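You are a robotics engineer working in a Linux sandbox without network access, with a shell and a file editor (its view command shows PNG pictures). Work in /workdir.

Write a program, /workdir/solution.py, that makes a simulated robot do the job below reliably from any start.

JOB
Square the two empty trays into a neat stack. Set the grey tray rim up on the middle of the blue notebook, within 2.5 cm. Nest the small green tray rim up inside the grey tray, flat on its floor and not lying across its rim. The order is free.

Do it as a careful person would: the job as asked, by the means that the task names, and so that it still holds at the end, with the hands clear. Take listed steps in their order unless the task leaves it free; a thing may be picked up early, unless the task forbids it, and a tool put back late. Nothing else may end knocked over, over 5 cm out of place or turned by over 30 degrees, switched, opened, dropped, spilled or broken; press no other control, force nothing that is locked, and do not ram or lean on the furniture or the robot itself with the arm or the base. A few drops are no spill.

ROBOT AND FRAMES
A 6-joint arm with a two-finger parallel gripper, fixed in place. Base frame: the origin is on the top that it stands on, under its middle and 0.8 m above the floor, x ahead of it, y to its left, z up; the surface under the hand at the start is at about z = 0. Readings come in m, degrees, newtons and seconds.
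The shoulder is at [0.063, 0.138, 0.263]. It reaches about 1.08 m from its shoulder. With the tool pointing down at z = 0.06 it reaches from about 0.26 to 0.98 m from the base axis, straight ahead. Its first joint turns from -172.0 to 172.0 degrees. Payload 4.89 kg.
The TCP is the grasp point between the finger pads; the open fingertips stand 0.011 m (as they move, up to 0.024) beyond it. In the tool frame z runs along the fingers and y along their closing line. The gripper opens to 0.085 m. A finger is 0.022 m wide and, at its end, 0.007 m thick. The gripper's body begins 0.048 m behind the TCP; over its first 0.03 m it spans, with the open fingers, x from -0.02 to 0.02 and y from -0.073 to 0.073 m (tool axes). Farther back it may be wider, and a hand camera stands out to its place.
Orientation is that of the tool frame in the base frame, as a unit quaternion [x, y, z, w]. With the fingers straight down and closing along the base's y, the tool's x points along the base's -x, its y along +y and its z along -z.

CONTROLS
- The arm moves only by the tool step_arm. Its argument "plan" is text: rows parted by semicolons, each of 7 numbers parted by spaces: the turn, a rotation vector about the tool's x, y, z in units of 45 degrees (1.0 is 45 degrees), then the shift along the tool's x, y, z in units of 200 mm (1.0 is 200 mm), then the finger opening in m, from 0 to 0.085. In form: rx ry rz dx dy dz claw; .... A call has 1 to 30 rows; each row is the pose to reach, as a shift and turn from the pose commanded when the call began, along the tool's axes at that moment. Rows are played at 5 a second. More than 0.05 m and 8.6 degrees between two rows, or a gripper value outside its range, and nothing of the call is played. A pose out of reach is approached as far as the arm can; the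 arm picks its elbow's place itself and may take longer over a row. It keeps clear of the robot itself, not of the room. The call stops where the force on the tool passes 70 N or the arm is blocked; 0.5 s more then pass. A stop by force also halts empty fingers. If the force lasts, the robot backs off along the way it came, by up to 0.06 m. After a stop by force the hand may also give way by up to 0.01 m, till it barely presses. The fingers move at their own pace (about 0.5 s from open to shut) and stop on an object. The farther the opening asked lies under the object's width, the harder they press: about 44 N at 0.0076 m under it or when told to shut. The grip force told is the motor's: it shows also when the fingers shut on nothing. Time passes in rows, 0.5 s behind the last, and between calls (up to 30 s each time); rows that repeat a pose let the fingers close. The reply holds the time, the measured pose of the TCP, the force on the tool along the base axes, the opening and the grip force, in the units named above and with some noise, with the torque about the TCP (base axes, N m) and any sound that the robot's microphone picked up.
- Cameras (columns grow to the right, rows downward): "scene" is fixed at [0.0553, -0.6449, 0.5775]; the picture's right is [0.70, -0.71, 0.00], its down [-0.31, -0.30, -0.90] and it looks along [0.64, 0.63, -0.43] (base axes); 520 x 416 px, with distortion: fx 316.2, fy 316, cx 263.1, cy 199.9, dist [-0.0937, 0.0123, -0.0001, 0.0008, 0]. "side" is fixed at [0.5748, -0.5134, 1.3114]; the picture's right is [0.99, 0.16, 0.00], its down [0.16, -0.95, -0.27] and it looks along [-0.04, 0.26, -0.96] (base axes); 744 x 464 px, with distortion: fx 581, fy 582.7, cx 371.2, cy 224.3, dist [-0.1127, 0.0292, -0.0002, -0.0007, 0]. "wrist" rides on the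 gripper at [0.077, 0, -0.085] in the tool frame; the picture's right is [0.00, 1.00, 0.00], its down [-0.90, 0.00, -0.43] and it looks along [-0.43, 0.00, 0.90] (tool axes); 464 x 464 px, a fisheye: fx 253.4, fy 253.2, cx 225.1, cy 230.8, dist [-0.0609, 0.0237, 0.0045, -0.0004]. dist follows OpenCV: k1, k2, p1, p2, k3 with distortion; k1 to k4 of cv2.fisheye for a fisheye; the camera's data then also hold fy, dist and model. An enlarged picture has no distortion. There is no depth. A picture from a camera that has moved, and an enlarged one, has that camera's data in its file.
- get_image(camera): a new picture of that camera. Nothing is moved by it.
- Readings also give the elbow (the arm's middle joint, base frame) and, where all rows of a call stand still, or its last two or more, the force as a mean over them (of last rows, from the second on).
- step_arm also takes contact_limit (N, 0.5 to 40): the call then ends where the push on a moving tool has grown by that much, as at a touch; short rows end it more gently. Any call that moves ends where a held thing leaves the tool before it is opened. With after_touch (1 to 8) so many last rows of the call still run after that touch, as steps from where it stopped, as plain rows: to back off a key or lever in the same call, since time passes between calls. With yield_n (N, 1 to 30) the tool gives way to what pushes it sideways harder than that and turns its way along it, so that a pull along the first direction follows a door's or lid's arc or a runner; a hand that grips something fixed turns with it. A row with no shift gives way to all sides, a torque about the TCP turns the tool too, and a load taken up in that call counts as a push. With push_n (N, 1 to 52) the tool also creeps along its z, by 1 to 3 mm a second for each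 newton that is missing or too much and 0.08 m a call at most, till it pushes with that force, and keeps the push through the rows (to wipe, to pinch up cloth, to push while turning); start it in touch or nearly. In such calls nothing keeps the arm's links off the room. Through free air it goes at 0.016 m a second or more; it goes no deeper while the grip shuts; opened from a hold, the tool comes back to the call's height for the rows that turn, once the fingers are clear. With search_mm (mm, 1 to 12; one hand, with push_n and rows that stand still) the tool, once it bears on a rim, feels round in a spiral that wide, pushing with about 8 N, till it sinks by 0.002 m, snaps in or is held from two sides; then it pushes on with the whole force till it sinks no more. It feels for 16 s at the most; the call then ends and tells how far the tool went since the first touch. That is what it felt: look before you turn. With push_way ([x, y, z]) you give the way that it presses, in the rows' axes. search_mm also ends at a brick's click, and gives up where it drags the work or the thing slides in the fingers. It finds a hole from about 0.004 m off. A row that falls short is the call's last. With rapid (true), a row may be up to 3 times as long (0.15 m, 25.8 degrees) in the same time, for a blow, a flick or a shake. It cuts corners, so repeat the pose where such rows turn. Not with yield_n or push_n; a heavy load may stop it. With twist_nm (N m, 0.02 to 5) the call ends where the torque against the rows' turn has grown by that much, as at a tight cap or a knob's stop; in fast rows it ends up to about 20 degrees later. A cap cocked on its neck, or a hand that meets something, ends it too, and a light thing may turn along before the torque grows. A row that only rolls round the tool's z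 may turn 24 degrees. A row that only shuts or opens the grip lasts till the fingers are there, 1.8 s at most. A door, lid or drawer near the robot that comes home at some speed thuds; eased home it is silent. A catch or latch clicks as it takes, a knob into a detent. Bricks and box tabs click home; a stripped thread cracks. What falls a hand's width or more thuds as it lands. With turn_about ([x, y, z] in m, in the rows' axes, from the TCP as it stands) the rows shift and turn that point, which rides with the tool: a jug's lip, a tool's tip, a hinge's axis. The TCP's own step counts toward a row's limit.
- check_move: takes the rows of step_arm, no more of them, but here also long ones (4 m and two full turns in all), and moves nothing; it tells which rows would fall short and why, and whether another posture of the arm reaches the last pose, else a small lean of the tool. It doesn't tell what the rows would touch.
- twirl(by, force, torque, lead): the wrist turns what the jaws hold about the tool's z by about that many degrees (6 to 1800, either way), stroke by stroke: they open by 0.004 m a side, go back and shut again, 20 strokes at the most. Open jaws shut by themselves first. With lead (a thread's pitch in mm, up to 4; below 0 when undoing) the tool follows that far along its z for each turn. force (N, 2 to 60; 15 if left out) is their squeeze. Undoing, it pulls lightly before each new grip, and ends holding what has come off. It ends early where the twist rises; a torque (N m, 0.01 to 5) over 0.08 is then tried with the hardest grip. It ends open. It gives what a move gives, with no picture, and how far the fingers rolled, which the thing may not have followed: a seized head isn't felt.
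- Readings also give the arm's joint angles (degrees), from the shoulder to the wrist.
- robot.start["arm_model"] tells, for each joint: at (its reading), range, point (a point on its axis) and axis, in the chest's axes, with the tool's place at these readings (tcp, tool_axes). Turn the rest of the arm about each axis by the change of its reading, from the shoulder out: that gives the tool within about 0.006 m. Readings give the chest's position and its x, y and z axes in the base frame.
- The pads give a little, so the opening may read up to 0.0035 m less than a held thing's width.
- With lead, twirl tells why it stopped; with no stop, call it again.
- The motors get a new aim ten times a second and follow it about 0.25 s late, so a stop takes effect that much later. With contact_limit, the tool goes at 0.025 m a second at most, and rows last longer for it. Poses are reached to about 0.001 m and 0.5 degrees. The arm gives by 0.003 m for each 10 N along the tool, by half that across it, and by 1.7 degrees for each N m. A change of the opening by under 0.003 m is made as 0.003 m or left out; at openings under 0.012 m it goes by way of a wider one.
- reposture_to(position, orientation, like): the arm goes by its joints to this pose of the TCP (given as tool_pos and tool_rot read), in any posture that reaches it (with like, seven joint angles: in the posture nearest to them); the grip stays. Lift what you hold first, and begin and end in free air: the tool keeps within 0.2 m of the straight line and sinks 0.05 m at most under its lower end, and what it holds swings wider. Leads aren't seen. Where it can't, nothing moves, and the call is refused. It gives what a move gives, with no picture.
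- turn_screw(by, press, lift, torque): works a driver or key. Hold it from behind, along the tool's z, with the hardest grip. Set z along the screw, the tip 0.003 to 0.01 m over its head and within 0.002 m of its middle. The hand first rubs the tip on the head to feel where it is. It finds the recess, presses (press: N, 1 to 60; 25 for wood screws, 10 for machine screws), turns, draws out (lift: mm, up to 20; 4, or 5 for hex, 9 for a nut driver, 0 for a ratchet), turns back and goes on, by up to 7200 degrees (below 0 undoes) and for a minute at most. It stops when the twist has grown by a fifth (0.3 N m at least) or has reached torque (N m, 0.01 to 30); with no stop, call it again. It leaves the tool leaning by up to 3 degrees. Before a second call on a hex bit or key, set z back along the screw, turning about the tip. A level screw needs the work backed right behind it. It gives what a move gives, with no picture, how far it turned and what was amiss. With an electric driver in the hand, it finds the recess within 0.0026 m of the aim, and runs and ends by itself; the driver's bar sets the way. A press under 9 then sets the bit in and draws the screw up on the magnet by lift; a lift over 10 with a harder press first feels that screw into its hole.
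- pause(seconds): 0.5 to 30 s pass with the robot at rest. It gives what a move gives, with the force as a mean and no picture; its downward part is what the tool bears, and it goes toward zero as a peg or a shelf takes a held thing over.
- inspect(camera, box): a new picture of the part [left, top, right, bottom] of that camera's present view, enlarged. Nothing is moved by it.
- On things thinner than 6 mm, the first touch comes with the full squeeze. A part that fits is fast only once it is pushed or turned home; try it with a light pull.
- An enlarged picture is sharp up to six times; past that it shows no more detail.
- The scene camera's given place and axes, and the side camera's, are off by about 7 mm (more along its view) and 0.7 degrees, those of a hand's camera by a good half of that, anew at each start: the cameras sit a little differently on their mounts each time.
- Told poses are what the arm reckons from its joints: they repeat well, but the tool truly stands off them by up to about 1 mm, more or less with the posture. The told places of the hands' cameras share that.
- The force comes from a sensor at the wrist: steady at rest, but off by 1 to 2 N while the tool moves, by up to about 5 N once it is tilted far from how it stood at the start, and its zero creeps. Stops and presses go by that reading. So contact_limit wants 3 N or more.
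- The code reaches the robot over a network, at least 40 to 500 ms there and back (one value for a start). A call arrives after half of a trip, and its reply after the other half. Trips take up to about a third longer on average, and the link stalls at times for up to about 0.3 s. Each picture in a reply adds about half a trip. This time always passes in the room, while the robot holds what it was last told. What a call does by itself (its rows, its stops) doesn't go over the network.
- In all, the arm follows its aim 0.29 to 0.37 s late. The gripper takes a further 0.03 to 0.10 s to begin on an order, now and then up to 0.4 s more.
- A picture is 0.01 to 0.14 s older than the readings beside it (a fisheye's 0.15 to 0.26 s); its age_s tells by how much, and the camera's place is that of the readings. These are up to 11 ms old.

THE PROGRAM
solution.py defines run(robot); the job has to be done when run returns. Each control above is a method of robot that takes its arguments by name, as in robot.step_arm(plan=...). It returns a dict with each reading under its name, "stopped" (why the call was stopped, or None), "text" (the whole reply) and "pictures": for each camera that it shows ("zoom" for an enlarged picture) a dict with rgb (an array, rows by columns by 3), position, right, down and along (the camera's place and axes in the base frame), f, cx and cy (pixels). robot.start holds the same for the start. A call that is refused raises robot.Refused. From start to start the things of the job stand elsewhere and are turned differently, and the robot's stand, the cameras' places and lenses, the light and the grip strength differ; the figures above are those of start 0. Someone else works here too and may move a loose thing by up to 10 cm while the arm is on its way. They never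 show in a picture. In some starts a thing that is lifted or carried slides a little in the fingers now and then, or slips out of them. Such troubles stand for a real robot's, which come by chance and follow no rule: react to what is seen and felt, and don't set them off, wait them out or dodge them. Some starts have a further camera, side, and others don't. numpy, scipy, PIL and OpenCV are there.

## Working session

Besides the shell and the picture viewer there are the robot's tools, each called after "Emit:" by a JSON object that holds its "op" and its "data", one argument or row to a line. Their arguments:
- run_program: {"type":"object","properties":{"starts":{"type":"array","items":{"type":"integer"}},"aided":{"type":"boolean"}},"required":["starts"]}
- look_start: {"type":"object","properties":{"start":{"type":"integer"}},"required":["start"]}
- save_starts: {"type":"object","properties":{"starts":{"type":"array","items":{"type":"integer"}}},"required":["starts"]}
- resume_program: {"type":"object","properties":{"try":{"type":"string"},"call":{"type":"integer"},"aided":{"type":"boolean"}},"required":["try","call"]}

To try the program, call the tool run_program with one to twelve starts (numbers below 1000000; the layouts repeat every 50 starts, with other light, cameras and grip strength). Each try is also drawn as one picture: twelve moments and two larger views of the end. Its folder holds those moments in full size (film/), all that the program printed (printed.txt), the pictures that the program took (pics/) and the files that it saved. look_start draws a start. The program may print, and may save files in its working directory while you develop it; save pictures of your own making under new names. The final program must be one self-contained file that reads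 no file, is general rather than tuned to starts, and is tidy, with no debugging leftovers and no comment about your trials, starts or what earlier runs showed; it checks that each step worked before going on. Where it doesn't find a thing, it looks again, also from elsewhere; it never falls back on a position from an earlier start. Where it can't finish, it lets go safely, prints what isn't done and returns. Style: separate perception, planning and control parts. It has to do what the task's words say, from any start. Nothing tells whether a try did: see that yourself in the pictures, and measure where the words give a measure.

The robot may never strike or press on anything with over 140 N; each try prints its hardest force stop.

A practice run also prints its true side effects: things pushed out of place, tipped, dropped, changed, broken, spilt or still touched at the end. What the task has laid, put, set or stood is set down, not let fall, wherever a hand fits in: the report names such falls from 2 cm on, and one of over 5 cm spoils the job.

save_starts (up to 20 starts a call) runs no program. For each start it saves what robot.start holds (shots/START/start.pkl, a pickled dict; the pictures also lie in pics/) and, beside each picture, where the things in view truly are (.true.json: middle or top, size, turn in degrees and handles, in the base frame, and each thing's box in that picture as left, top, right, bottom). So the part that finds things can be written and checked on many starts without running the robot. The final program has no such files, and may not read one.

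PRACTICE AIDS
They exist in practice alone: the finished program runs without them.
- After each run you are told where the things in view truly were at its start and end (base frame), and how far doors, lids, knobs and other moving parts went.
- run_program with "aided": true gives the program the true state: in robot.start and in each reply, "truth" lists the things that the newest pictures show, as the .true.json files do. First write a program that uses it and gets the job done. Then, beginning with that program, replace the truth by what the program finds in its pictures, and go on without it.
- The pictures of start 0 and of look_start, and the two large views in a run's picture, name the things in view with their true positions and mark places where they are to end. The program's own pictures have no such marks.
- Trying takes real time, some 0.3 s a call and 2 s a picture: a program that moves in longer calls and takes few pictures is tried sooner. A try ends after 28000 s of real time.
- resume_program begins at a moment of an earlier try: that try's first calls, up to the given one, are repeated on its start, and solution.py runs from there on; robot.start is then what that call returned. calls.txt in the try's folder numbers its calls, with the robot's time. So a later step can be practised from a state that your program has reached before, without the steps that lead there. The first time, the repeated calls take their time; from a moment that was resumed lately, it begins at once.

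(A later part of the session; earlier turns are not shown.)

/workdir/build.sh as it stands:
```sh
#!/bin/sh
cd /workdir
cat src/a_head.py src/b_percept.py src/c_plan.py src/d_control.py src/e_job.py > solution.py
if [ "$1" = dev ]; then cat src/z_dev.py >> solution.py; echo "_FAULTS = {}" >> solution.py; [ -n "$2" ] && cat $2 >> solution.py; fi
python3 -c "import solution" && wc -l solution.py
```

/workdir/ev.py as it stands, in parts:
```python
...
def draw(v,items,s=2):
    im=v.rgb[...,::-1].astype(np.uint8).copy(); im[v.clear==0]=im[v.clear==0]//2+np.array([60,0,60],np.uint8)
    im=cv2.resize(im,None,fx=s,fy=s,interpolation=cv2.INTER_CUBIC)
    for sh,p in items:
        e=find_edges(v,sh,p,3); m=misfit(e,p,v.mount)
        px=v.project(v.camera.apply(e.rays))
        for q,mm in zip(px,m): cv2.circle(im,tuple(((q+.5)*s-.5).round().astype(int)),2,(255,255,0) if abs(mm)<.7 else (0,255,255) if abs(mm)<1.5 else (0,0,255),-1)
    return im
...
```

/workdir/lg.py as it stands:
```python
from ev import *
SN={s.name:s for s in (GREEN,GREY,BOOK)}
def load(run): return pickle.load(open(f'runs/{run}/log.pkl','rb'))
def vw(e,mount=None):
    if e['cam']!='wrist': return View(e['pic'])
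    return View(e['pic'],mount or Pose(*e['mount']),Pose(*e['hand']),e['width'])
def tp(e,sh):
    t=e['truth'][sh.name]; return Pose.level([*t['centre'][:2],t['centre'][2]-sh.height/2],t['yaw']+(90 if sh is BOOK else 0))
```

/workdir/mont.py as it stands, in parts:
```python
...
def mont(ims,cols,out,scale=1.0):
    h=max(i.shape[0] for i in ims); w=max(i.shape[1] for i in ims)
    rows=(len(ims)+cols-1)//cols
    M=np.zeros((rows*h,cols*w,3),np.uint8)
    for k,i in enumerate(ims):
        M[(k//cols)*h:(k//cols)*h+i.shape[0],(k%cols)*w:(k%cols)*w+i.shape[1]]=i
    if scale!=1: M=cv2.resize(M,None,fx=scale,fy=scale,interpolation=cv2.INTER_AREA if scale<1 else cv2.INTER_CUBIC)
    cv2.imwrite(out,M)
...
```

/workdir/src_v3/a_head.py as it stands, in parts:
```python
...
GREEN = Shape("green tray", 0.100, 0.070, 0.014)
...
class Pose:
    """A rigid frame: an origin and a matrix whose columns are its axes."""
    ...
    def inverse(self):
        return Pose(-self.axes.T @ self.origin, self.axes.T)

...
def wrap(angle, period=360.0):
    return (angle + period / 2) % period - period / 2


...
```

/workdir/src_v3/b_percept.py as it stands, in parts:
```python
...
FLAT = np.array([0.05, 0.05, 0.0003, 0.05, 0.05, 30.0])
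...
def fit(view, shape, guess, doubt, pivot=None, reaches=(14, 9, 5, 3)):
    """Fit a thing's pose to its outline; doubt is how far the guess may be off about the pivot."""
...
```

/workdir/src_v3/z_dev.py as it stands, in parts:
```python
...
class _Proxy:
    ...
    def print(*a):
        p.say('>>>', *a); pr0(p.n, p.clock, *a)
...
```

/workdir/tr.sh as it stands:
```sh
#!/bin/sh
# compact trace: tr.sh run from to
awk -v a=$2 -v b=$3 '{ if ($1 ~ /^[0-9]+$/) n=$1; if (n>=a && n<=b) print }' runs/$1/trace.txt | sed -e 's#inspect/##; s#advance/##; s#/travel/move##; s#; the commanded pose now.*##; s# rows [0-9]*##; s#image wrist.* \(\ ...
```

Emit:
{"op": "run_program", "data": {
  "starts": [101,103,105,112,120],
  "aided": true
}}

```text
start 101: the program ran to its end; ended at 159 s after 89 calls; force stops 0; side effects: none; picture: runs/025_start101/film.png
truly, at the start (base frame, m): grey cell tray middle [0.35, -0.22, 0.008], turned 70.0 degrees; notebook middle [0.725, -0.23, 0.007], turned 44.0 degrees; green pass tray middle [0.355, -0.211, 0.023], turned 10.0 degrees; soldering iron middle [0.491, -0.023, 0.139], turned 94.0 degrees; prototype circuit board middle [0.546, -0.017, 0.051], turned 2.0 degrees; bare circuit board middle [0.553, -0.069, 0.004], turned -180.0 degrees; alligator clip lever middle [0.549, 0.007, 0.058], turned to -0.2 degrees (shut -3.0, open 22.0); alligator clip middle [0.549, 0.021, 0.055], turned to -0.0 degrees (shut 0.0, open 90.0); iron rest middle [0.448, 0.007, 0.099], turned 0.0 degrees; tweezers arm middle [0.616, -0.031, 0.007], turned to -0.0 degrees (shut 0.0, open 2.0); syringe plunger middle [0.572, 0.001, 0.017], slid to 0.0 (shut 0.0, open 0.027); tweezers middle [0.615, -0.033, 0.004],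 turned 0.0 degrees; solder paste syringe middle [0.628, 0.0, 0.015], turned 0.0 degrees; alligator clip lever middle [0.662, 0.026, 0.063], turned to -0.1 degrees (shut 0.0, open 22.0); helping hands bar middle [0.602, 0.056, 0.067], turned to 0.0 degrees (shut 0.0, open 35.0); alligator clip middle [0.662, 0.034, 0.06], turned to 0.0 degrees (shut 0.0, open 90.0)
truly, at the end (base frame, m): grey cell tray middle [0.728, -0.229, 0.021], turned 134.0 degrees; notebook middle [0.725, -0.23, 0.007], turned 44.0 degrees; green pass tray middle [0.725, -0.226, 0.024], turned 134.0 degrees; antistatic brush middle [0.865, -0.082, 0.008], turned 0.0 degrees; hot plate switch middle [0.908, -0.058, 0.03], turned to -12.0 degrees (shut -12.0, open 12.0); tweezers middle [0.615, -0.033, 0.004], turned 0.0 degrees; tweezers arm middle [0.616, -0.031, 0.007], turned to -0.0 degrees (shut 0.0, open 2.0); bare circuit board middle [0.553, -0.069, 0.004], turned -180.0 degrees; alligator clip lever middle [0.662, 0.026, 0.063], turned to -0.1 degrees (shut 0.0, open 22.0); solder paste syringe middle [0.628, 0.0, 0.015], turned 0.0 degrees; reflow hot plate middle [0.87, 0.01, 0.036], turned 0.0 degrees; prototype circuit board middle [0.546, -0.017, 0.051], turned 2.0 degrees; syringe plunger middle [0.572, 0.001, 0.017], slid to 0.0 (shut 0.0, open 0.027); alligator clip lever middle [0.549, 0.007, 0.058], turned to -0.2 degrees (shut -3.0, open 22.0); soldering iron middle [0.491, -0.023, 0.139], turned 94.0 degrees; alligator clip middle [0.549, 0.021, 0.055], turned to -0.0 degrees (shut 0.0, open 90.0)
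truly, parts that move: alligator clip lever turns from -3 (shut) to 22 (open) degrees: -0.2 at the start, -0.2 to -0.2 on the way, -0.2 at the end; alligator clip turns from 0 (shut) to 90 (open) degrees: -0 at the start, -0 to -0 on the way, -0 at the end; tweezers arm turns from 0 (shut) to 2 (open) degrees: -0 at the start, -0 to -0 on the way, -0 at the end; syringe plunger slides from 0 (shut) to 27 (open) mm: 0 at the start, 0 to 0 on the way, 0 at the end; alligator clip lever turns from 0 (shut) to 22 (open) degrees: -0.1 at the start, -0.1 to -0.1 on the way, -0.1 at the end; helping hands bar turns from 0 (shut) to 35 (open) degrees: 0 at the start, 0 to 0 on the way, 0 at the end; alligator clip turns from 0 (shut) to 90 (open) degrees: 0 at the start, 0 to 0 on the way, 0 at the end; alligator clip lever turns from -3 (shut) to 22 (open) degrees: -0.2 at the start, -0.2 to -0.2 on the way, -0.2 at the end
33 64.6 Setback: the green tray is not in the fingers.
89 159.1 Done: the trays are nested and stand on the middle of the notebook.

start 103: the program ran to its end; ended at 145 s after 93 calls; force stops 0; side effects: none; picture: runs/025_start103/film.png
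truly, at the start (base frame, m): grey cell tray middle [0.3, -0.22, 0.008], turned 70.0 degrees; notebook middle [0.646, -0.242, 0.007], turned 8.0 degrees; green pass tray middle [0.305, -0.211, 0.023], turned 10.0 degrees
truly, at the end (base frame, m): grey cell tray middle [0.649, -0.243, 0.021], turned 98.0 degrees; notebook middle [0.646, -0.242, 0.007], turned 8.0 degrees; green pass tray middle [0.649, -0.24, 0.024], turned -82.0 degrees; tweezers middle [0.565, -0.033, 0.004], turned 0.0 degrees; bare circuit board middle [0.503, -0.069, 0.004], turned -180.0 degrees; antistatic brush middle [0.815, -0.082, 0.008], turned 0.0 degrees; tweezers arm middle [0.566, -0.031, 0.007], turned to -0.0 degrees (shut 0.0, open 2.0); hot plate switch middle [0.858, -0.058, 0.03], turned to -12.0 degrees (shut -12.0, open 12.0); alligator clip lever middle [0.612, 0.026, 0.063], turned to -0.1 degrees (shut 0.0, open 22.0); prototype circuit board middle [0.496, -0.017, 0.051], turned 2.0 degrees; solder paste syringe middle [0.578, 0.0, 0.015], turned 0.0 degrees; soldering iron middle [0.441, -0.023, 0.139], turned 94.0 degrees; syringe plunger middle [0.522, 0.001, 0.017], slid to 0.0 (shut 0.0, open 0.027); alligator clip lever middle [0.499, 0.007, 0.058], turned to -0.2 degrees (shut -3.0, open 22.0); reflow hot plate middle [0.82, 0.01, 0.036], turned 0.0 degrees; helping hands bar middle [0.552, 0.056, 0.067], turned to 0.0 degrees (shut 0.0, open 35.0)
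truly, parts that move: alligator clip lever turns from -3 (shut) to 22 (open) degrees: -0.2 at the start, -0.2 to -0.2 on the way, -0.2 at the end; alligator clip turns from 0 (shut) to 90 (open) degrees: -0 at the start, -0 to -0 on the way, 0 at the end; syringe plunger slides from 0 (shut) to 27 (open) mm: 0 at the start, 0 to 0 on the way, 0 at the end; tweezers arm turns from 0 (shut) to 2 (open) degrees: -0 at the start, -0 to -0 on the way, -0 at the end; helping hands bar turns from 0 (shut) to 35 (open) degrees: 0 at the start, 0 to 0 on the way, 0 at the end; alligator clip lever turns from 0 (shut) to 22 (open) degrees: -0.1 at the start, -0.1 to -0.1 on the way, -0.1 at the end; alligator clip lever turns from -3 (shut) to 22 (open) degrees: -0.2 at the start, -0.2 to -0.2 on the way, -0.2 at the end; hot plate switch turns from -12 (shut) to 12 (open) degrees: -12 at the start, -12 to -12 on the way, -12 at the end
36 62.3 Setback: the green tray is not in the fingers.
93 144.6 Done: the trays are nested and stand on the middle of the notebook.

start 105: the program ran to its end; ended at 143 s after 92 calls; force stops 0; side effects: none; picture: runs/025_start105/film.png
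truly, at the start (base frame, m): grey cell tray middle [0.35, -0.22, 0.008], turned 70.0 degrees; notebook middle [0.689, -0.25, 0.007], turned 75.0 degrees; green pass tray middle [0.355, -0.211, 0.023], turned 10.0 degrees; soldering iron middle [0.491, -0.023, 0.139], turned 94.0 degrees; iron cord middle [0.214, -0.014, 0.051]
truly, at the end (base frame, m): grey cell tray middle [0.692, -0.247, 0.021], turned 165.0 degrees; notebook middle [0.689, -0.25, 0.007], turned 75.0 degrees; green pass tray middle [0.689, -0.246, 0.024], turned 165.0 degrees; antistatic brush middle [0.865, -0.082, 0.008], turned 0.0 degrees; tweezers middle [0.615, -0.033, 0.004], turned 0.0 degrees; hot plate switch middle [0.908, -0.058, 0.03], turned to -12.0 degrees (shut -12.0, open 12.0); tweezers arm middle [0.616, -0.031, 0.007], turned to -0.0 degrees (shut 0.0, open 2.0); bare circuit board middle [0.553, -0.069, 0.004], turned -180.0 degrees; alligator clip lever middle [0.662, 0.026, 0.063], turned to -0.1 degrees (shut 0.0, open 22.0); solder paste syringe middle [0.628, 0.0, 0.015], turned 0.0 degrees; alligator clip middle [0.662, 0.034, 0.06], turned to 0.0 degrees (shut 0.0, open 90.0); prototype circuit board middle [0.546, -0.017, 0.051], turned 2.0 degrees; reflow hot plate middle [0.87, 0.01, 0.036], turned 0.0 degrees; syringe plunger middle [0.572, 0.001, 0.017], slid to 0.0 (shut 0.0, open 0.027); alligator clip lever middle [0.549, 0.007, 0.058], turned to -0.2 degrees (shut -3.0, open 22.0); soldering iron middle [0.491, -0.023, 0.139], turned 94.0 degrees
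truly, parts that move: alligator clip lever turns from -3 (shut) to 22 (open) degrees: -0.2 at the start, -0.2 to -0.2 on the way, -0.2 at the end; alligator clip turns from 0 (shut) to 90 (open) degrees: -0 at the start, -0 to -0 on the way, 0 at the end; syringe plunger slides from 0 (shut) to 27 (open) mm: 0 at the start, 0 to 0 on the way, 0 at the end; tweezers arm turns from 0 (shut) to 2 (open) degrees: -0 at the start, -0 to -0 on the way, -0 at the end; helping hands bar turns from 0 (shut) to 35 (open) degrees: 0 at the start, 0 to 0 on the way, 0 at the end; alligator clip lever turns from 0 (shut) to 22 (open) degrees: -0.1 at the start, -0.1 to -0.1 on the way, -0.1 at the end; alligator clip lever turns from -3 (shut) to 22 (open) degrees: -0.2 at the start, -0.2 to -0.2 on the way, -0.2 at the end; alligator clip turns from 0 (shut) to 90 (open) degrees: -0 at the start, -0 to -0 on the way, -0 at the end
35 60.1 Setback: the green tray is not in the fingers.
92 142.9 Done: the trays are nested and stand on the middle of the notebook.

start 112: the program ran to its end; ended at 172 s after 108 calls; force stops 0; side effects: none; picture: runs/025_start112/film.png
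truly, at the start (base frame, m): grey cell tray middle [0.35, -0.22, 0.008], turned 70.0 degrees; notebook middle [0.72, -0.279, 0.007], turned -83.0 degrees; green pass tray middle [0.355, -0.211, 0.023], turned 10.0 degrees; soldering iron middle [0.491, -0.023, 0.139], turned 94.0 degrees; extractor arm middle [0.314, 0.226, 0.257], turned to 0.0 degrees (shut 0.0, open 40.0); iron rest middle [0.448, 0.007, 0.099], turned 0.0 degrees; alligator clip lever middle [0.549, 0.007, 0.058], turned to -0.2 degrees (shut -3.0, open 22.0); alligator clip middle [0.549, 0.021, 0.055], turned to -0.0 degrees (shut 0.0, open 90.0); prototype circuit board middle [0.546, -0.017, 0.051], turned 2.0 degrees; helping hands bar middle [0.602, 0.056, 0.067], turned to 0.0 degrees (shut 0.0, open 35.0); syringe plunger middle [0.572, 0.001, 0.017], slid to 0.0 (shut 0.0, open 0.027); silicone work mat middle [0.55, 0.059, 0.006], turned 0.0 degrees; alligator clip lever middle [0.662, 0.026, 0.063], turned to -0.1 degrees (shut 0.0, open 22.0); alligator clip middle [0.662, 0.034, 0.06], turned to 0.0 degrees (shut 0.0, open 90.0); bare circuit board middle [0.553, -0.069, 0.004], turned -180.0 degrees; iron cord middle [0.214, -0.014, 0.051]
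truly, at the end (base frame, m): grey cell tray middle [0.722, -0.282, 0.021], turned -173.0 degrees; notebook middle [0.72, -0.279, 0.007], turned -83.0 degrees; green pass tray middle [0.726, -0.281, 0.024], turned -173.0 degrees; antistatic brush middle [0.865, -0.082, 0.008], turned 0.0 degrees; hot plate switch middle [0.908, -0.058, 0.03], turned to -12.0 degrees (shut -12.0, open 12.0); tweezers middle [0.615, -0.033, 0.004], turned 0.0 degrees; tweezers arm middle [0.616, -0.031, 0.007], turned to -0.0 degrees (shut 0.0, open 2.0); bare circuit board middle [0.553, -0.069, 0.004], turned -180.0 degrees; reflow hot plate middle [0.87, 0.01, 0.036], turned 0.0 degrees; alligator clip lever middle [0.662, 0.026, 0.063], turned to -0.1 degrees (shut 0.0, open 22.0); solder paste syringe middle [0.628, 0.0, 0.015], turned 0.0 degrees; alligator clip middle [0.662, 0.034, 0.06], turned to 0.0 degrees (shut 0.0, open 90.0); prototype circuit board middle [0.546, -0.017, 0.051], turned 2.0 degrees; syringe plunger middle [0.572, 0.001, 0.017], slid to 0.0 (shut 0.0, open 0.027); alligator clip lever middle [0.549, 0.007, 0.058], turned to -0.2 degrees (shut -3.0, open 22.0); soldering iron middle [0.491, -0.023, 0.139], turned 94.0 degrees
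truly, parts that move: extractor arm turns from 0 (shut) to 40 (open) degrees: 0 at the start, 0 to 0 on the way, 0 at the end; alligator clip lever turns from -3 (shut) to 22 (open) degrees: -0.2 at the start, -0.2 to -0.2 on the way, -0.2 at the end; alligator clip turns from 0 (shut) to 90 (open) degrees: -0 at the start, -0 to -0 on the way, -0 at the end; helping hands bar turns from 0 (shut) to 35 (open) degrees: 0 at the start, 0 to 0 on the way, 0 at the end; syringe plunger slides from 0 (shut) to 27 (open) mm: 0 at the start, 0 to 0 on the way, 0 at the end; alligator clip lever turns from 0 (shut) to 22 (open) degrees: -0.1 at the start, -0.1 to -0.1 on the way, -0.1 at the end; alligator clip turns from 0 (shut) to 90 (open) degrees: 0 at the start, 0 to 0 on the way, 0 at the end; alligator clip turns from 0 (shut) to 90 (open) degrees: -0 at the start, -0 to -0 on the way, 0 at the end
34 61.8 Setback: the green tray is not in the fingers.
46 76.0 Setback: the green tray is not where it was.
54 85.5 Setback: the green tray is not where it was.
108 171.9 Done: the trays are nested and stand on the middle of the notebook.

start 120: the program ran to its end; ended at 145 s after 87 calls; force stops 0; side effects: none; picture: runs/025_start120/film.png
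truly, at the start (base frame, m): grey cell tray middle [0.35, -0.22, 0.008], turned 70.0 degrees; notebook middle [0.543, -0.249, 0.007], turned -16.0 degrees; green pass tray middle [0.355, -0.211, 0.023], turned 10.0 degrees; soldering iron middle [0.491, -0.023, 0.139], turned 94.0 degrees; prototype circuit board middle [0.546, -0.017, 0.051], turned 2.0 degrees; bare circuit board middle [0.553, -0.069, 0.004], turned -180.0 degrees; iron rest middle [0.448, 0.007, 0.099], turned 0.0 degrees; alligator clip lever middle [0.549, 0.007, 0.058], turned to -0.2 degrees (shut -3.0, open 22.0); alligator clip middle [0.549, 0.021, 0.055], turned to -0.0 degrees (shut 0.0, open 90.0); tweezers arm middle [0.616, -0.031, 0.007], turned to -0.0 degrees (shut 0.0, open 2.0); tweezers middle [0.615, -0.033, 0.004], turned 0.0 degrees; syringe plunger middle [0.572, 0.001, 0.017], slid to 0.0 (shut 0.0, open 0.027)
truly, at the end (base frame, m): grey cell tray middle [0.527, -0.227, 0.021], turned 75.0 degrees; notebook middle [0.523, -0.226, 0.007], turned -15.0 degrees; green pass tray middle [0.525, -0.232, 0.024], turned 75.0 degrees; soldering iron middle [0.491, -0.023, 0.139], turned 94.0 degrees; bare circuit board middle [0.553, -0.069, 0.004], turned -180.0 degrees; prototype circuit board middle [0.546, -0.017, 0.051], turned 2.0 degrees; resistor middle [0.531, -0.036, 0.004], turned 0.0 degrees; iron rest middle [0.448, 0.007, 0.099], turned 0.0 degrees; alligator clip lever middle [0.549, 0.007, 0.058], turned to -0.2 degrees (shut -3.0, open 22.0); tweezers arm middle [0.616, -0.031, 0.007], turned to -0.0 degrees (shut 0.0, open 2.0); tweezers middle [0.615, -0.033, 0.004], turned 0.0 degrees; syringe plunger middle [0.572, 0.001, 0.017], slid to 0.0 (shut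 0.0, open 0.027); alligator clip middle [0.549, 0.021, 0.055], turned to -0.0 degrees (shut 0.0, open 90.0); solder paste syringe middle [0.628, 0.0, 0.015], turned 0.0 degrees; alligator clip lever middle [0.662, 0.026, 0.063], turned to -0.1 degrees (shut 0.0, open 22.0); helping hands bar middle [0.602, 0.056, 0.067], turned to 0.0 degrees (shut 0.0, open 35.0)
truly, parts that move: alligator clip lever turns from -3 (shut) to 22 (open) degrees: -0.2 at the start, -0.2 to -0.2 on the way, -0.2 at the end; alligator clip turns from 0 (shut) to 90 (open) degrees: -0 at the start, -0 to -0 on the way, -0 at the end; tweezers arm turns from 0 (shut) to 2 (open) degrees: -0 at the start, -0 to -0 on the way, -0 at the end; syringe plunger slides from 0 (shut) to 27 (open) mm: 0 at the start, 0 to 0 on the way, 0 at the end; alligator clip lever turns from -3 (shut) to 22 (open) degrees: -0.2 at the start, -0.2 to -0.2 on the way, -0.2 at the end; helping hands bar turns from 0 (shut) to 35 (open) degrees: 0 at the start, 0 to 0 on the way, 0 at the end; alligator clip lever turns from 0 (shut) to 22 (open) degrees: -0.1 at the start, -0.1 to -0.1 on the way, -0.1 at the end; alligator clip turns from 0 (shut) to 90 (open) degrees: -0 at the start, -0 to -0 on the way, -0 at the end
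31 54.4 Setback: the green tray is not in the fingers.
87 144.8 Done: the trays are nested and stand on the middle of the notebook.
```

```bash
cd /workdir; ./tr.sh 025_start112 30 70 150 | grep -v set_opening; cat > /tmp/r2.py <<'EOF'
import sys
sys.path.insert(0,'/workdir')
from lg import *
log=load('025_start112'); ims=[]
for i,e in enumerate(log):
    if e['tag'].endswith('pick/look') and i>8:
        v=vw(e); sh=GREEN; g=Pose(*e['known'][sh.name]); s=fit(v,sh,g,FLAT)
        print(i,e['tag'],round(s.support,2),s.agreeing,(g.inverse()@s.pose).origin*1000,wrap(s.pose.yaw-g.yaw))
        ims.append(draw(v,[(sh,s.pose)],2)[200:700,150:800])
mont(ims[:3],3,'/tmp/m.png')
EOF
python3 /tmp/r2.py
```

```text
30 55.1 nest/fault/hover/move [0.3375, -0.2728, 0.0488] yaw -21.8 tilt 0.2 j6 -42.7 F [-0.4, 0.1, 0.0] w 0.0029 19.2  
      truth green tray [0.356, -0.228, 0.026] 68.0 1
      truth green tray [0.353, -0.227, 0.017] 68.0 10
32 57.9 nest/fault/rise/move [0.3377, -0.2729, 0.0606] yaw -21.8 tilt 0.2 j6 -42.7 F [-0.2, 0.5, -0.3] w 0.022 0.1  
34 61.8 nest/nest/view_support/hover/move [0.4258, -0.2467, 0.0615] yaw -19.8 tilt 0.1 j6 -31.9 F [-1.1, 0.4, 0.2] w 0.0 19.5  
>>> Setback: the green tray is not in the fingers.
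36 64.9 back_out/release/rise/move [0.4261, -0.2472, 0.1013] yaw -19.8 tilt 0.1 j6 -31.9 F [-0.5, 0.2, -0.6] w 0.0127 0.0  
38 68.2 locate/_measure/look_from [0.4986, -0.2211, 0.0852] yaw -19.8 tilt 0.1 j6 -22.8 F [-0.1, 0.1, 0.6] w 0.0181 0.0  
39 pic #11
    seen green tray [ 355.3 -227.3   10.8] yaw 68.1 tilt 11.1 s0.96 n67  ERR [ 0.5 -0.9  0.7] 0.1
40 70.8 locate/_measure/look_from [0.4115, -0.2485, 0.0828] yaw -19.8 tilt 0.0 j6 -33.6 F [-0.4, 0.6, 0.0] w 0.0181 0.1  
41 pic #12
    seen green tray [ 355.3 -227.3   10.1] yaw 68.4 tilt 11.7 s1.00 n78  ERR [ 0.5 -0.8 -0. ] 0.4
42 73.1 locate/_measure/look_from [0.4067, -0.2394, 0.0846] yaw -19.8 tilt 0.1 j6 -33.3 F [-0.3, -0.1, 0.0] w 0.0181 0.0  
43 pic #13
    seen grey tray [ 350.2 -219.6    0. ] yaw 70.2 tilt 0.0 s1.00 n55  ERR [ 0.4 -0.1  0. ] 0.2
44 check 15 every row is in reach
45 76.0 pick/pick [0.3603, -0.1777, 0.0748] yaw -21.9 tilt 11.7 j6 -36.6 F [-0.3, 0.2, 0.2] w 0.0181 0.0  
46 pic #14
>>> Setback: the green tray is not where it was.
47 77.8 back_out/rise/move [0.3605, -0.1778, 0.1047] yaw -22.0 tilt 11.7 j6 -36.6 F [-0.5, 0.0, -0.5] w 0.0181 0.1  
48 79.8 locate/_measure/look_from [0.4115, -0.25, 0.0821] yaw -21.9 tilt 0.1 j6 -31.6 F [-0.3, 0.1, 0.3] w 0.0181 0.0  
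49 pic #15
    seen green tray [ 355.1 -227.3   10.2] yaw 68.2 tilt 11.7 s0.99 n77  ERR [ 0.5 -0.6  0.1] 0.2
50 82.4 locate/_measure/look_from [0.406, -0.2415, 0.085] yaw -21.9 tilt 0.0 j6 -31.5 F [-0.3, -0.3, 0.1] w 0.0181 0.1  
51 pic #16
    seen grey tray [ 3.503e+02 -2.196e+02 -2.000e-01] yaw 70.1 tilt 0.0 s1.00 n55  ERR [ 0.5 -0.1 -0.2] 0.1
52 check 15 every row is in reach
53 85.5 pick/pick [0.3598, -0.1771, 0.0738] yaw -21.9 tilt 11.6 j6 -36.1 F [0.0, 0.3, 0.4] w 0.0181 0.1  
54 pic #17
>>> Setback: the green tray is not where it was.
55 87.4 back_out/rise/move [0.3601, -0.1776, 0.1038] yaw -21.9 tilt 11.7 j6 -36.1 F [-0.5, 0.9, -0.7] w 0.0181 0.1  
56 89.4 locate/_measure/look_from [0.4114, -0.2497, 0.0822] yaw -21.9 tilt 0.1 j6 -31.6 F [-0.3, 0.2, 0.7] w 0.0181 0.1  
57 pic #18
    seen green tray [ 355.1 -227.1   10.2] yaw 68.3 tilt 12.1 s1.00 n78  ERR [ 0.6 -0.5  0. ] 0.3
58 91.7 locate/_measure/look_from [0.406, -0.2419, 0.0851] yaw -21.9 tilt 0.1 j6 -31.5 F [-0.4, -0.2, -0.3] w 0.0181 0.0  
59 pic #19
    seen grey tray [ 3.503e+02 -2.198e+02 -2.000e-01] yaw 70.1 tilt 0.0 s1.00 n55  ERR [ 0.3 -0.2 -0.2] 0.1
60 check 19 every row is in reach
61 97.3 pick/pick [0.3678, -0.1888, 0.0848] yaw -170.6 tilt 10.1 j6 110.3 F [-0.2, 0.2, 0.5] w 0.0181 0.0  
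62 99.3 pick/pick [0.3599, -0.1779, 0.0746] yaw 158.4 tilt 12.3 j6 142.8 F [-0.4, 0.6, 0.1] w 0.0181 0.0  
63 pic #20
64 102.4 pick/pick/feel [0.3675, -0.1796, 0.0393] yaw 158.4 tilt 12.3 j6 144.0 F [-0.8, 0.4, 0.6] w 0.0181 0.1  
      truth green tray [0.354, -0.226, 0.017] 68.0 11
66 105.1 pick/pick/rise/move [0.3674, -0.1794, 0.0615] yaw 158.4 tilt 12.3 j6 143.9 F [-0.6, 0.6, -1.3] w 0.0029 19.3  
      truth green tray [0.354, -0.226, 0.039] 69.0 11
67 pic #21
    held green tray [ 355.8 -226.5   31.8] yaw 68.5 tilt 10.2 s0.94 n44  ERR [ 0.2 -0.6 -0.3] -0.5 in hand [ -0.4  48.3 -29.9] tilt 1.9
68 107.8 nest/nest/view_support/hover/move [0.2814, -0.1979, 0.0614] yaw 160.0 tilt 1.9 j6 130.2 F [0.4, 0.0, -0.7] w 0.0029 19.5  
      truth green tray [0.265, -0.244, 0.039] 70.0 0
69 pic #22
    held green tray [ 266.  -243.7   31.9] yaw 70.1 tilt 0.1 s1.00 n47  ERR [ 0.6 -0.8 -0.1] 0.1 in hand [ -0.2  48.3 -29.6] tilt 1.8
    seen grey tray [ 350.5 -219.9    0. ] yaw 70.1 tilt 0.0 s0.96 n75  ERR [ 0.3 -0.4  0. ] 0.1
70 110.7 nest/nest/hover/move [0.3645, -0.1776, 0.0538] yaw 160.0 tilt 1.9 j6 146.8 F [-0.5, -0.2, -0.2] w 0.0029 19.7  
      truth green tray [0.349, -0.223, 0.031] 70.0 0
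9 advance/pick/pick/look 0.97 65 [ 0.21 -0.3   0.02] -0.4202232502403831
14 advance/pick/pick/look 0.58 37 [-0.33  0.66  0.15] 0.26398684308770726
17 advance/pick/pick/look 0.54 34 [-0.27 -3.31 -0.22] 0.4511501597471863
20 advance/pick/pick/look 0.9 60 [-0.15 -0.7   1.28] -0.19927801862309025
29 advance/pick/pick/look 1.0 78 [0.16 0.07 0.17] -0.024534621120324118
```

View /tmp/m.png

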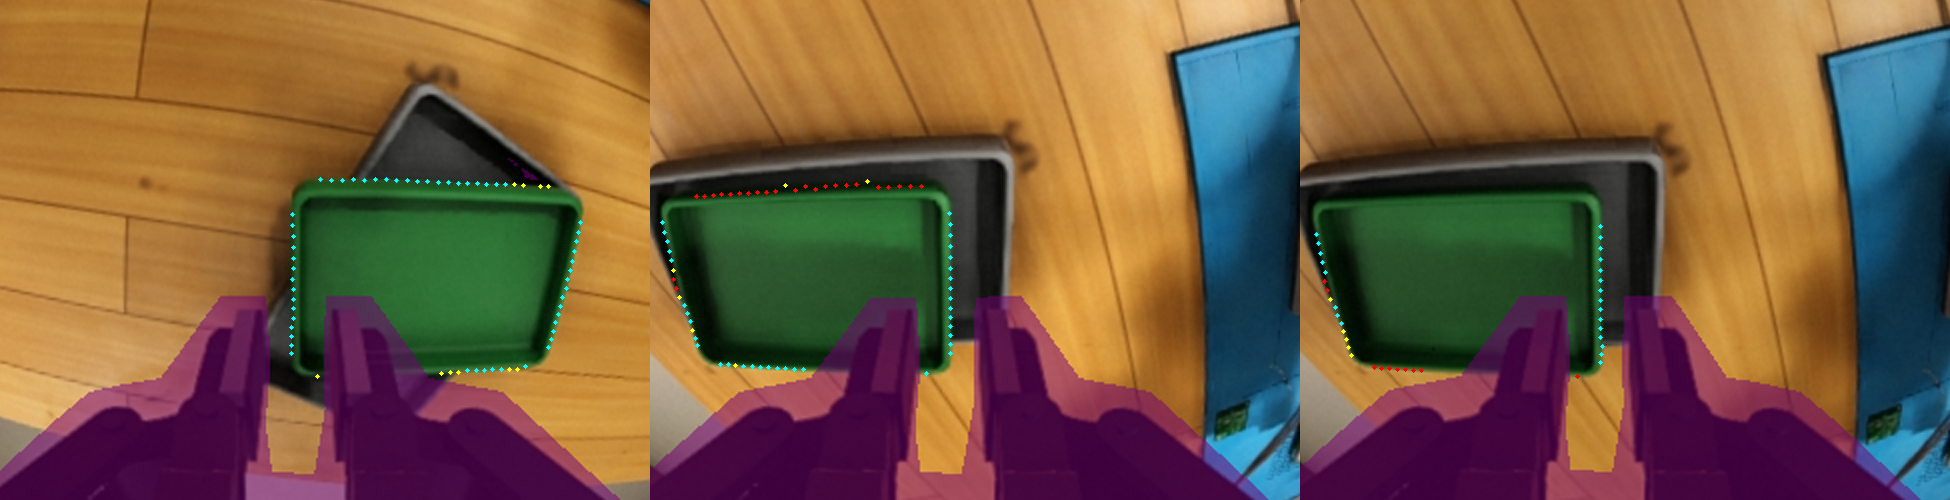

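```bash
cd /workdir; ./build.sh; cp solution.py final_candidate.py; md5sum solution.py; grep -nE "truth|open\(|pickle|_FAULTS" solution.py; awk 'length>100' solution.py | wc -l; python3 -m pyflakes solution.py 2>&1 | head
```

```text
1076 solution.py
07e021c3d68085bccd87cd78d7db4c75  solution.py
0
python3.13: No module named pyflakes
```

Emit:
{"op": "run_program", "data": {
  "starts": [35,36,37,38,39]
}}

```text
start 35: the program ran to its end; ended at 112 s after 70 calls; force stops 0; side effects: none; picture: runs/026_start35/film.png
truly, at the start (base frame, m): grey cell tray middle [0.35, -0.22, 0.008], turned 70.0 degrees; notebook middle [0.748, -0.215, 0.007], turned -78.0 degrees; green pass tray middle [0.355, -0.211, 0.023], turned 10.0 degrees; soldering iron middle [0.491, -0.023, 0.139], turned 94.0 degrees
truly, at the end (base frame, m): grey cell tray middle [0.75, -0.218, 0.021], turned -167.0 degrees; notebook middle [0.748, -0.215, 0.007], turned -78.0 degrees; green pass tray middle [0.746, -0.219, 0.024], turned -167.0 degrees; antistatic brush middle [0.865, -0.082, 0.008], turned 0.0 degrees; tweezers middle [0.615, -0.033, 0.004], turned 0.0 degrees; hot plate switch middle [0.908, -0.058, 0.03], turned to -12.0 degrees (shut -12.0, open 12.0); tweezers arm middle [0.616, -0.031, 0.007], turned to -0.0 degrees (shut 0.0, open 2.0); bare circuit board middle [0.553, -0.069, 0.004], turned -180.0 degrees; alligator clip lever middle [0.662, 0.026, 0.063], turned to -0.1 degrees (shut 0.0, open 22.0); solder paste syringe middle [0.628, 0.0, 0.015], turned 0.0 degrees; prototype circuit board middle [0.546, -0.017, 0.051], turned 2.0 degrees; reflow hot plate middle [0.87, 0.01, 0.036], turned 0.0 degrees; board slide switch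 middle [0.539, -0.004, 0.054], slid to 0.0 (shut 0.0, open 0.002); syringe plunger middle [0.572, 0.001, 0.017], slid to 0.0 (shut 0.0, open 0.027); alligator clip lever middle [0.549, 0.007, 0.058], turned to -0.2 degrees (shut -3.0, open 22.0); resistor middle [0.531, -0.036, 0.004], turned 0.0 degrees
truly, parts that move: alligator clip lever turns from -3 (shut) to 22 (open) degrees: -0.2 at the start, -0.2 to -0.2 on the way, -0.2 at the end; tweezers arm turns from 0 (shut) to 2 (open) degrees: -0 at the start, -0 to -0 on the way, -0 at the end; alligator clip turns from 0 (shut) to 90 (open) degrees: -0 at the start, -0 to -0 on the way, -0 at the end; syringe plunger slides from 0 (shut) to 27 (open) mm: 0 at the start, 0 to 0 on the way, 0 at the end; alligator clip lever turns from -3 (shut) to 22 (open) degrees: -0.2 at the start, -0.2 to -0.2 on the way, -0.2 at the end; alligator clip lever turns from 0 (shut) to 22 (open) degrees: -0.1 at the start, -0.1 to -0.1 on the way, -0.1 at the end; helping hands bar turns from 0 (shut) to 35 (open) degrees: 0 at the start, 0 to 0 on the way, 0 at the end; temperature dial turns from -120 (shut) to 120 (open) degrees: -120 at the start, -120 to -120 on the way, -120 at the end
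Done: the trays are nested and stand on the middle of the notebook.

start 36: the program ran to its end; ended at 111 s after 66 calls; force stops 0; side effects: none; picture: runs/026_start36/film.png
truly, at the start (base frame, m): grey cell tray middle [0.35, -0.22, 0.008], turned 70.0 degrees; notebook middle [0.574, -0.252, 0.007], turned -102.0 degrees; green pass tray middle [0.355, -0.211, 0.023], turned 10.0 degrees; soldering iron middle [0.491, -0.023, 0.139], turned 94.0 degrees; iron rest middle [0.448, 0.007, 0.099], turned 0.0 degrees; iron cord middle [0.214, -0.014, 0.051]; prototype circuit board middle [0.546, -0.017, 0.051], turned 2.0 degrees; bare circuit board middle [0.553, -0.069, 0.004], turned -180.0 degrees; alligator clip lever middle [0.549, 0.007, 0.058], turned to -0.2 degrees (shut -3.0, open 22.0); alligator clip middle [0.549, 0.021, 0.055], turned to -0.0 degrees (shut 0.0, open 90.0); syringe plunger middle [0.572, 0.001, 0.017], slid to 0.0 (shut 0.0, open 0.027); tweezers arm middle [0.616, -0.031, 0.007], turned to -0.0 degrees (shut 0.0, open 2.0)
truly, at the end (base frame, m): grey cell tray middle [0.575, -0.255, 0.021], turned 168.0 degrees; notebook middle [0.574, -0.252, 0.007], turned -102.0 degrees; green pass tray middle [0.572, -0.254, 0.024], turned 168.0 degrees; bare circuit board middle [0.553, -0.069, 0.004], turned -180.0 degrees; tweezers middle [0.615, -0.033, 0.004], turned 0.0 degrees; tweezers arm middle [0.616, -0.031, 0.007], turned to -0.0 degrees (shut 0.0, open 2.0); soldering iron middle [0.491, -0.023, 0.139], turned 94.0 degrees; prototype circuit board middle [0.546, -0.017, 0.051], turned 2.0 degrees; resistor middle [0.531, -0.036, 0.004], turned 0.0 degrees; alligator clip lever middle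 [0.549, 0.007, 0.058], turned to -0.2 degrees (shut -3.0, open 22.0); solder paste syringe middle [0.628, 0.0, 0.015], turned 0.0 degrees; syringe plunger middle [0.572, 0.001, 0.017], slid to 0.0 (shut 0.0, open 0.027); alligator clip lever middle [0.662, 0.026, 0.063], turned to -0.1 degrees (shut 0.0, open 22.0); alligator clip middle [0.549, 0.021, 0.055], turned to -0.0 degrees (shut 0.0, open 90.0); alligator clip middle [0.662, 0.034, 0.06], turned to 0.0 degrees (shut 0.0, open 90.0); helping hands bar middle [0.602, 0.056, 0.067], turned to 0.0 degrees (shut 0.0, open 35.0)
truly, parts that move: alligator clip lever turns from -3 (shut) to 22 (open) degrees: -0.2 at the start, -0.2 to -0.2 on the way, -0.2 at the end; alligator clip turns from 0 (shut) to 90 (open) degrees: -0 at the start, -0 to -0 on the way, -0 at the end; syringe plunger slides from 0 (shut) to 27 (open) mm: 0 at the start, 0 to 0 on the way, 0 at the end; tweezers arm turns from 0 (shut) to 2 (open) degrees: -0 at the start, -0 to -0 on the way, -0 at the end; alligator clip lever turns from -3 (shut) to 22 (open) degrees: -0.2 at the start, -0.2 to -0.2 on the way, -0.2 at the end; helping hands bar turns from 0 (shut) to 35 (open) degrees: 0 at the start, 0 to 0 on the way, 0 at the end; alligator clip lever turns from 0 (shut) to 22 (open) degrees: -0.1 at the start, -0.1 to -0.1 on the way, -0.1 at the end; alligator clip turns from 0 (shut) to 90 (open) degrees: -0 at the start, -0 to -0 on the way, -0 at the end
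Done: the trays are nested and stand on the middle of the notebook.

start 37: the program ran to its end; ended at 97 s after 66 calls; force stops 0; side effects: none; picture: runs/026_start37/film.png
truly, at the start (base frame, m): grey cell tray middle [0.4, -0.22, 0.008], turned 70.0 degrees; notebook middle [0.604, -0.267, 0.007], turned -68.0 degrees; green pass tray middle [0.405, -0.211, 0.023], turned 10.0 degrees; soldering iron middle [0.541, -0.023, 0.139], turned 94.0 degrees; prototype circuit board middle [0.596, -0.017, 0.051], turned 2.0 degrees; iron rest middle [0.498, 0.007, 0.099], turned 0.0 degrees; alligator clip lever middle [0.599, 0.007, 0.058], turned to -0.2 degrees (shut -3.0, open 22.0); bare circuit board middle [0.603, -0.069, 0.004], turned -180.0 degrees; alligator clip middle [0.599, 0.021, 0.055], turned to -0.0 degrees (shut 0.0, open 90.0); syringe plunger middle [0.622, 0.001, 0.017], slid to 0.0 (shut 0.0, open 0.027); tweezers arm middle [0.666, -0.031, 0.007], turned to -0.0 degrees (shut 0.0, open 2.0); tweezers middle [0.665, -0.033, 0.004], turned 0.0 degrees; helping hands bar middle [0.652, 0.056, 0.067], turned to 0.0 degrees (shut 0.0, open 35.0); solder paste syringe middle [0.678, 0.0, 0.015], turned 0.0 degrees; alligator clip lever middle [0.712, 0.026, 0.063], turned to -0.1 degrees (shut 0.0, open 22.0); alligator clip middle [0.712, 0.034, 0.06], turned to 0.0 degrees (shut 0.0, open 90.0)
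truly, at the end (base frame, m): grey cell tray middle [0.604, -0.27, 0.021], turned 22.0 degrees; notebook middle [0.604, -0.267, 0.007], turned -68.0 degrees; green pass tray middle [0.608, -0.269, 0.024], turned 22.0 degrees; soldering iron middle [0.541, -0.023, 0.139], turned 94.0 degrees; bare circuit board middle [0.603, -0.069, 0.004], turned -180.0 degrees; prototype circuit board middle [0.596, -0.017, 0.051], turned 2.0 degrees; resistor middle [0.581, -0.036, 0.004], turned 0.0 degrees; tweezers middle [0.665, -0.033, 0.004], turned 0.0 degrees; tweezers arm middle [0.666, -0.031, 0.007], turned to -0.0 degrees (shut 0.0, open 2.0); alligator clip lever middle [0.599, 0.007, 0.058], turned to -0.2 degrees (shut -3.0, open 22.0); iron rest middle [0.498, 0.007, 0.099], turned 0.0 degrees; syringe plunger middle [0.622, 0.001, 0.017], slid to 0.0 (shut 0.0, open 0.027); chip inductor middle [0.626, -0.005, 0.004], turned 0.0 degrees; solder paste syringe middle [0.678, 0.0, 0.015], turned 0.0 degrees; alligator clip lever middle [0.712, 0.026, 0.063], turned to -0.1 degrees (shut 0.0, open 22.0); alligator clip middle [0.712, 0.034, 0.06], turned to 0.0 degrees (shut 0.0, open 90.0)
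truly, parts that move: alligator clip lever turns from -3 (shut) to 22 (open) degrees: -0.2 at the start, -0.2 to -0.2 on the way, -0.2 at the end; alligator clip turns from 0 (shut) to 90 (open) degrees: -0 at the start, -0 to -0 on the way, -0 at the end; syringe plunger slides from 0 (shut) to 27 (open) mm: 0 at the start, 0 to 0 on the way, 0 at the end; tweezers arm turns from 0 (shut) to 2 (open) degrees: -0 at the start, -0 to -0 on the way, -0 at the end; helping hands bar turns from 0 (shut) to 35 (open) degrees: 0 at the start, 0 to 0 on the way, 0 at the end; alligator clip lever turns from 0 (shut) to 22 (open) degrees: -0.1 at the start, -0.1 to -0.1 on the way, -0.1 at the end; alligator clip turns from 0 (shut) to 90 (open) degrees: 0 at the start, 0 to 0 on the way, 0 at the end; alligator clip lever turns from -3 (shut) to 22 (open) degrees: -0.2 at the start, -0.2 to -0.2 on the way, -0.2 at the end
Done: the trays are nested and stand on the middle of the notebook.

start 38: the program ran to its end; ended at 115 s after 70 calls; force stops 0; side effects: none; picture: runs/026_start38/film.png
truly, at the start (base frame, m): grey cell tray middle [0.4, -0.22, 0.008], turned 70.0 degrees; notebook middle [0.728, -0.238, 0.007], turned 17.0 degrees; green pass tray middle [0.405, -0.211, 0.023], turned 10.0 degrees
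truly, at the end (base frame, m): grey cell tray middle [0.731, -0.238, 0.021], turned 107.0 degrees; notebook middle [0.728, -0.238, 0.007], turned 17.0 degrees; green pass tray middle [0.729, -0.235, 0.024], turned 107.0 degrees; tweezers middle [0.665, -0.033, 0.004], turned 0.0 degrees; bare circuit board middle [0.603, -0.069, 0.004], turned -180.0 degrees; tweezers arm middle [0.666, -0.031, 0.007], turned to -0.0 degrees (shut 0.0, open 2.0); antistatic brush middle [0.915, -0.082, 0.008], turned 0.0 degrees; prototype circuit board middle [0.596, -0.017, 0.051], turned 2.0 degrees; alligator clip lever middle [0.712, 0.026, 0.063], turned to -0.1 degrees (shut 0.0, open 22.0); solder paste syringe middle [0.678, 0.0, 0.015], turned 0.0 degrees; hot plate switch middle [0.958, -0.058, 0.03], turned to -12.0 degrees (shut -12.0, open 12.0); soldering iron middle [0.541, -0.023, 0.139], turned 94.0 degrees; alligator clip lever middle [0.599, 0.007, 0.058], turned to -0.2 degrees (shut -3.0, open 22.0); syringe plunger middle [0.622, 0.001, 0.017], slid to 0.0 (shut 0.0, open 0.027); reflow hot plate middle [0.92, 0.01, 0.036], turned 0.0 degrees; helping hands bar middle [0.652, 0.056, 0.067], turned to 0.0 degrees (shut 0.0, open 35.0)
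truly, parts that move: alligator clip lever turns from -3 (shut) to 22 (open) degrees: -0.2 at the start, -0.2 to -0.2 on the way, -0.2 at the end; alligator clip turns from 0 (shut) to 90 (open) degrees: -0 at the start, -0 to -0 on the way, -0 at the end; alligator clip lever turns from -3 (shut) to 22 (open) degrees: -0.2 at the start, -0.2 to -0.2 on the way, -0.2 at the end; tweezers arm turns from 0 (shut) to 2 (open) degrees: -0 at the start, -0 to -0 on the way, -0 at the end; syringe plunger slides from 0 (shut) to 27 (open) mm: 0 at the start, 0 to 0 on the way, 0 at the end; helping hands bar turns from 0 (shut) to 35 (open) degrees: 0 at the start, 0 to 0 on the way, 0 at the end; alligator clip lever turns from 0 (shut) to 22 (open) degrees: -0.1 at the start, -0.1 to -0.1 on the way, -0.1 at the end; temperature dial turns from -120 (shut) to 120 (open) degrees: -120 at the start, -120 to -120 on the way, -120 at the end
Done: the trays are nested and stand on the middle of the notebook.

start 39: the program ran to its end; ended at 121 s after 70 calls; force stops 0; side effects: none; picture: runs/026_start39/film.png
truly, at the start (base frame, m): grey cell tray middle [0.3, -0.22, 0.008], turned 70.0 degrees; notebook middle [0.719, -0.249, 0.007], turned -95.0 degrees; green pass tray middle [0.305, -0.211, 0.023], turned 10.0 degrees; soldering iron middle [0.441, -0.023, 0.139], turned 94.0 degrees; prototype circuit board middle [0.496, -0.017, 0.051], turned 2.0 degrees; alligator clip lever middle [0.499, 0.007, 0.058], turned to -0.2 degrees (shut -3.0, open 22.0); iron rest middle [0.398, 0.007, 0.099], turned 0.0 degrees; alligator clip middle [0.499, 0.021, 0.055], turned to -0.0 degrees (shut 0.0, open 90.0); helping hands bar middle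 [0.552, 0.056, 0.067], turned to 0.0 degrees (shut 0.0, open 35.0); bare circuit board middle [0.503, -0.069, 0.004], turned -180.0 degrees; tweezers arm middle [0.566, -0.031, 0.007], turned to -0.0 degrees (shut 0.0, open 2.0); solder paste syringe middle [0.578, 0.0, 0.015], turned 0.0 degrees; tweezers middle [0.565, -0.033, 0.004], turned 0.0 degrees; silicone work mat middle [0.5, 0.059, 0.006], turned 0.0 degrees; helping hands stand middle [0.558, 0.065, 0.033], turned 0.0 degrees; extractor arm middle [0.264, 0.226, 0.257], turned to 0.0 degrees (shut 0.0, open 40.0)
truly, at the end (base frame, m): grey cell tray middle [0.72, -0.252, 0.021], turned 175.0 degrees; notebook middle [0.719, -0.249, 0.007], turned -95.0 degrees; green pass tray middle [0.717, -0.25, 0.024], turned -5.0 degrees; antistatic brush middle [0.815, -0.082, 0.008], turned 0.0 degrees; hot plate switch middle [0.858, -0.058, 0.03], turned to -12.0 degrees (shut -12.0, open 12.0); reflow hot plate middle [0.82, 0.01, 0.036], turned 0.0 degrees; tweezers middle [0.565, -0.033, 0.004], turned 0.0 degrees; tweezers arm middle [0.566, -0.031, 0.007], turned to -0.0 degrees (shut 0.0, open 2.0); bare circuit board middle [0.503, -0.069, 0.004], turned -180.0 degrees; solder paste syringe middle [0.578, 0.0, 0.015], turned 0.0 degrees; prototype circuit board middle [0.496, -0.017, 0.051], turned 2.0 degrees; test key middle [1.045, -0.07, 0.022], slid to -0.0 (shut 0.0, open 0.002); test jig lid middle [1.01, -0.005, 0.051], turned to -0.0 degrees (shut 0.0, open 100.0); board test jig middle [1.01, -0.015, 0.027], turned 0.0 degrees; helping hands bar middle [0.552, 0.056, 0.067], turned to 0.0 degrees (shut 0.0, open 35.0); soldering iron middle [0.441, -0.023, 0.139], turned 94.0 degrees
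truly, parts that move: alligator clip lever turns from -3 (shut) to 22 (open) degrees: -0.2 at the start, -0.2 to -0.2 on the way, -0.2 at the end; alligator clip turns from 0 (shut) to 90 (open) degrees: -0 at the start, -0 to -0 on the way, 0 at the end; helping hands bar turns from 0 (shut) to 35 (open) degrees: 0 at the start, 0 to 0 on the way, 0 at the end; tweezers arm turns from 0 (shut) to 2 (open) degrees: -0 at the start, -0 to -0 on the way, -0 at the end; extractor arm turns from 0 (shut) to 40 (open) degrees: 0 at the start, 0 to 0 on the way, 0 at the end; alligator clip lever turns from -3 (shut) to 22 (open) degrees: -0.2 at the start, -0.2 to -0.2 on the way, -0.2 at the end; alligator clip lever turns from 0 (shut) to 22 (open) degrees: -0.1 at the start, -0.1 to -0.1 on the way, -0.1 at the end; syringe plunger slides from 0 (shut) to 27 (open) mm: 0 at the start, 0 to 0 on the way, 0 at the end
Done: the trays are nested and stand on the middle of the notebook.
```

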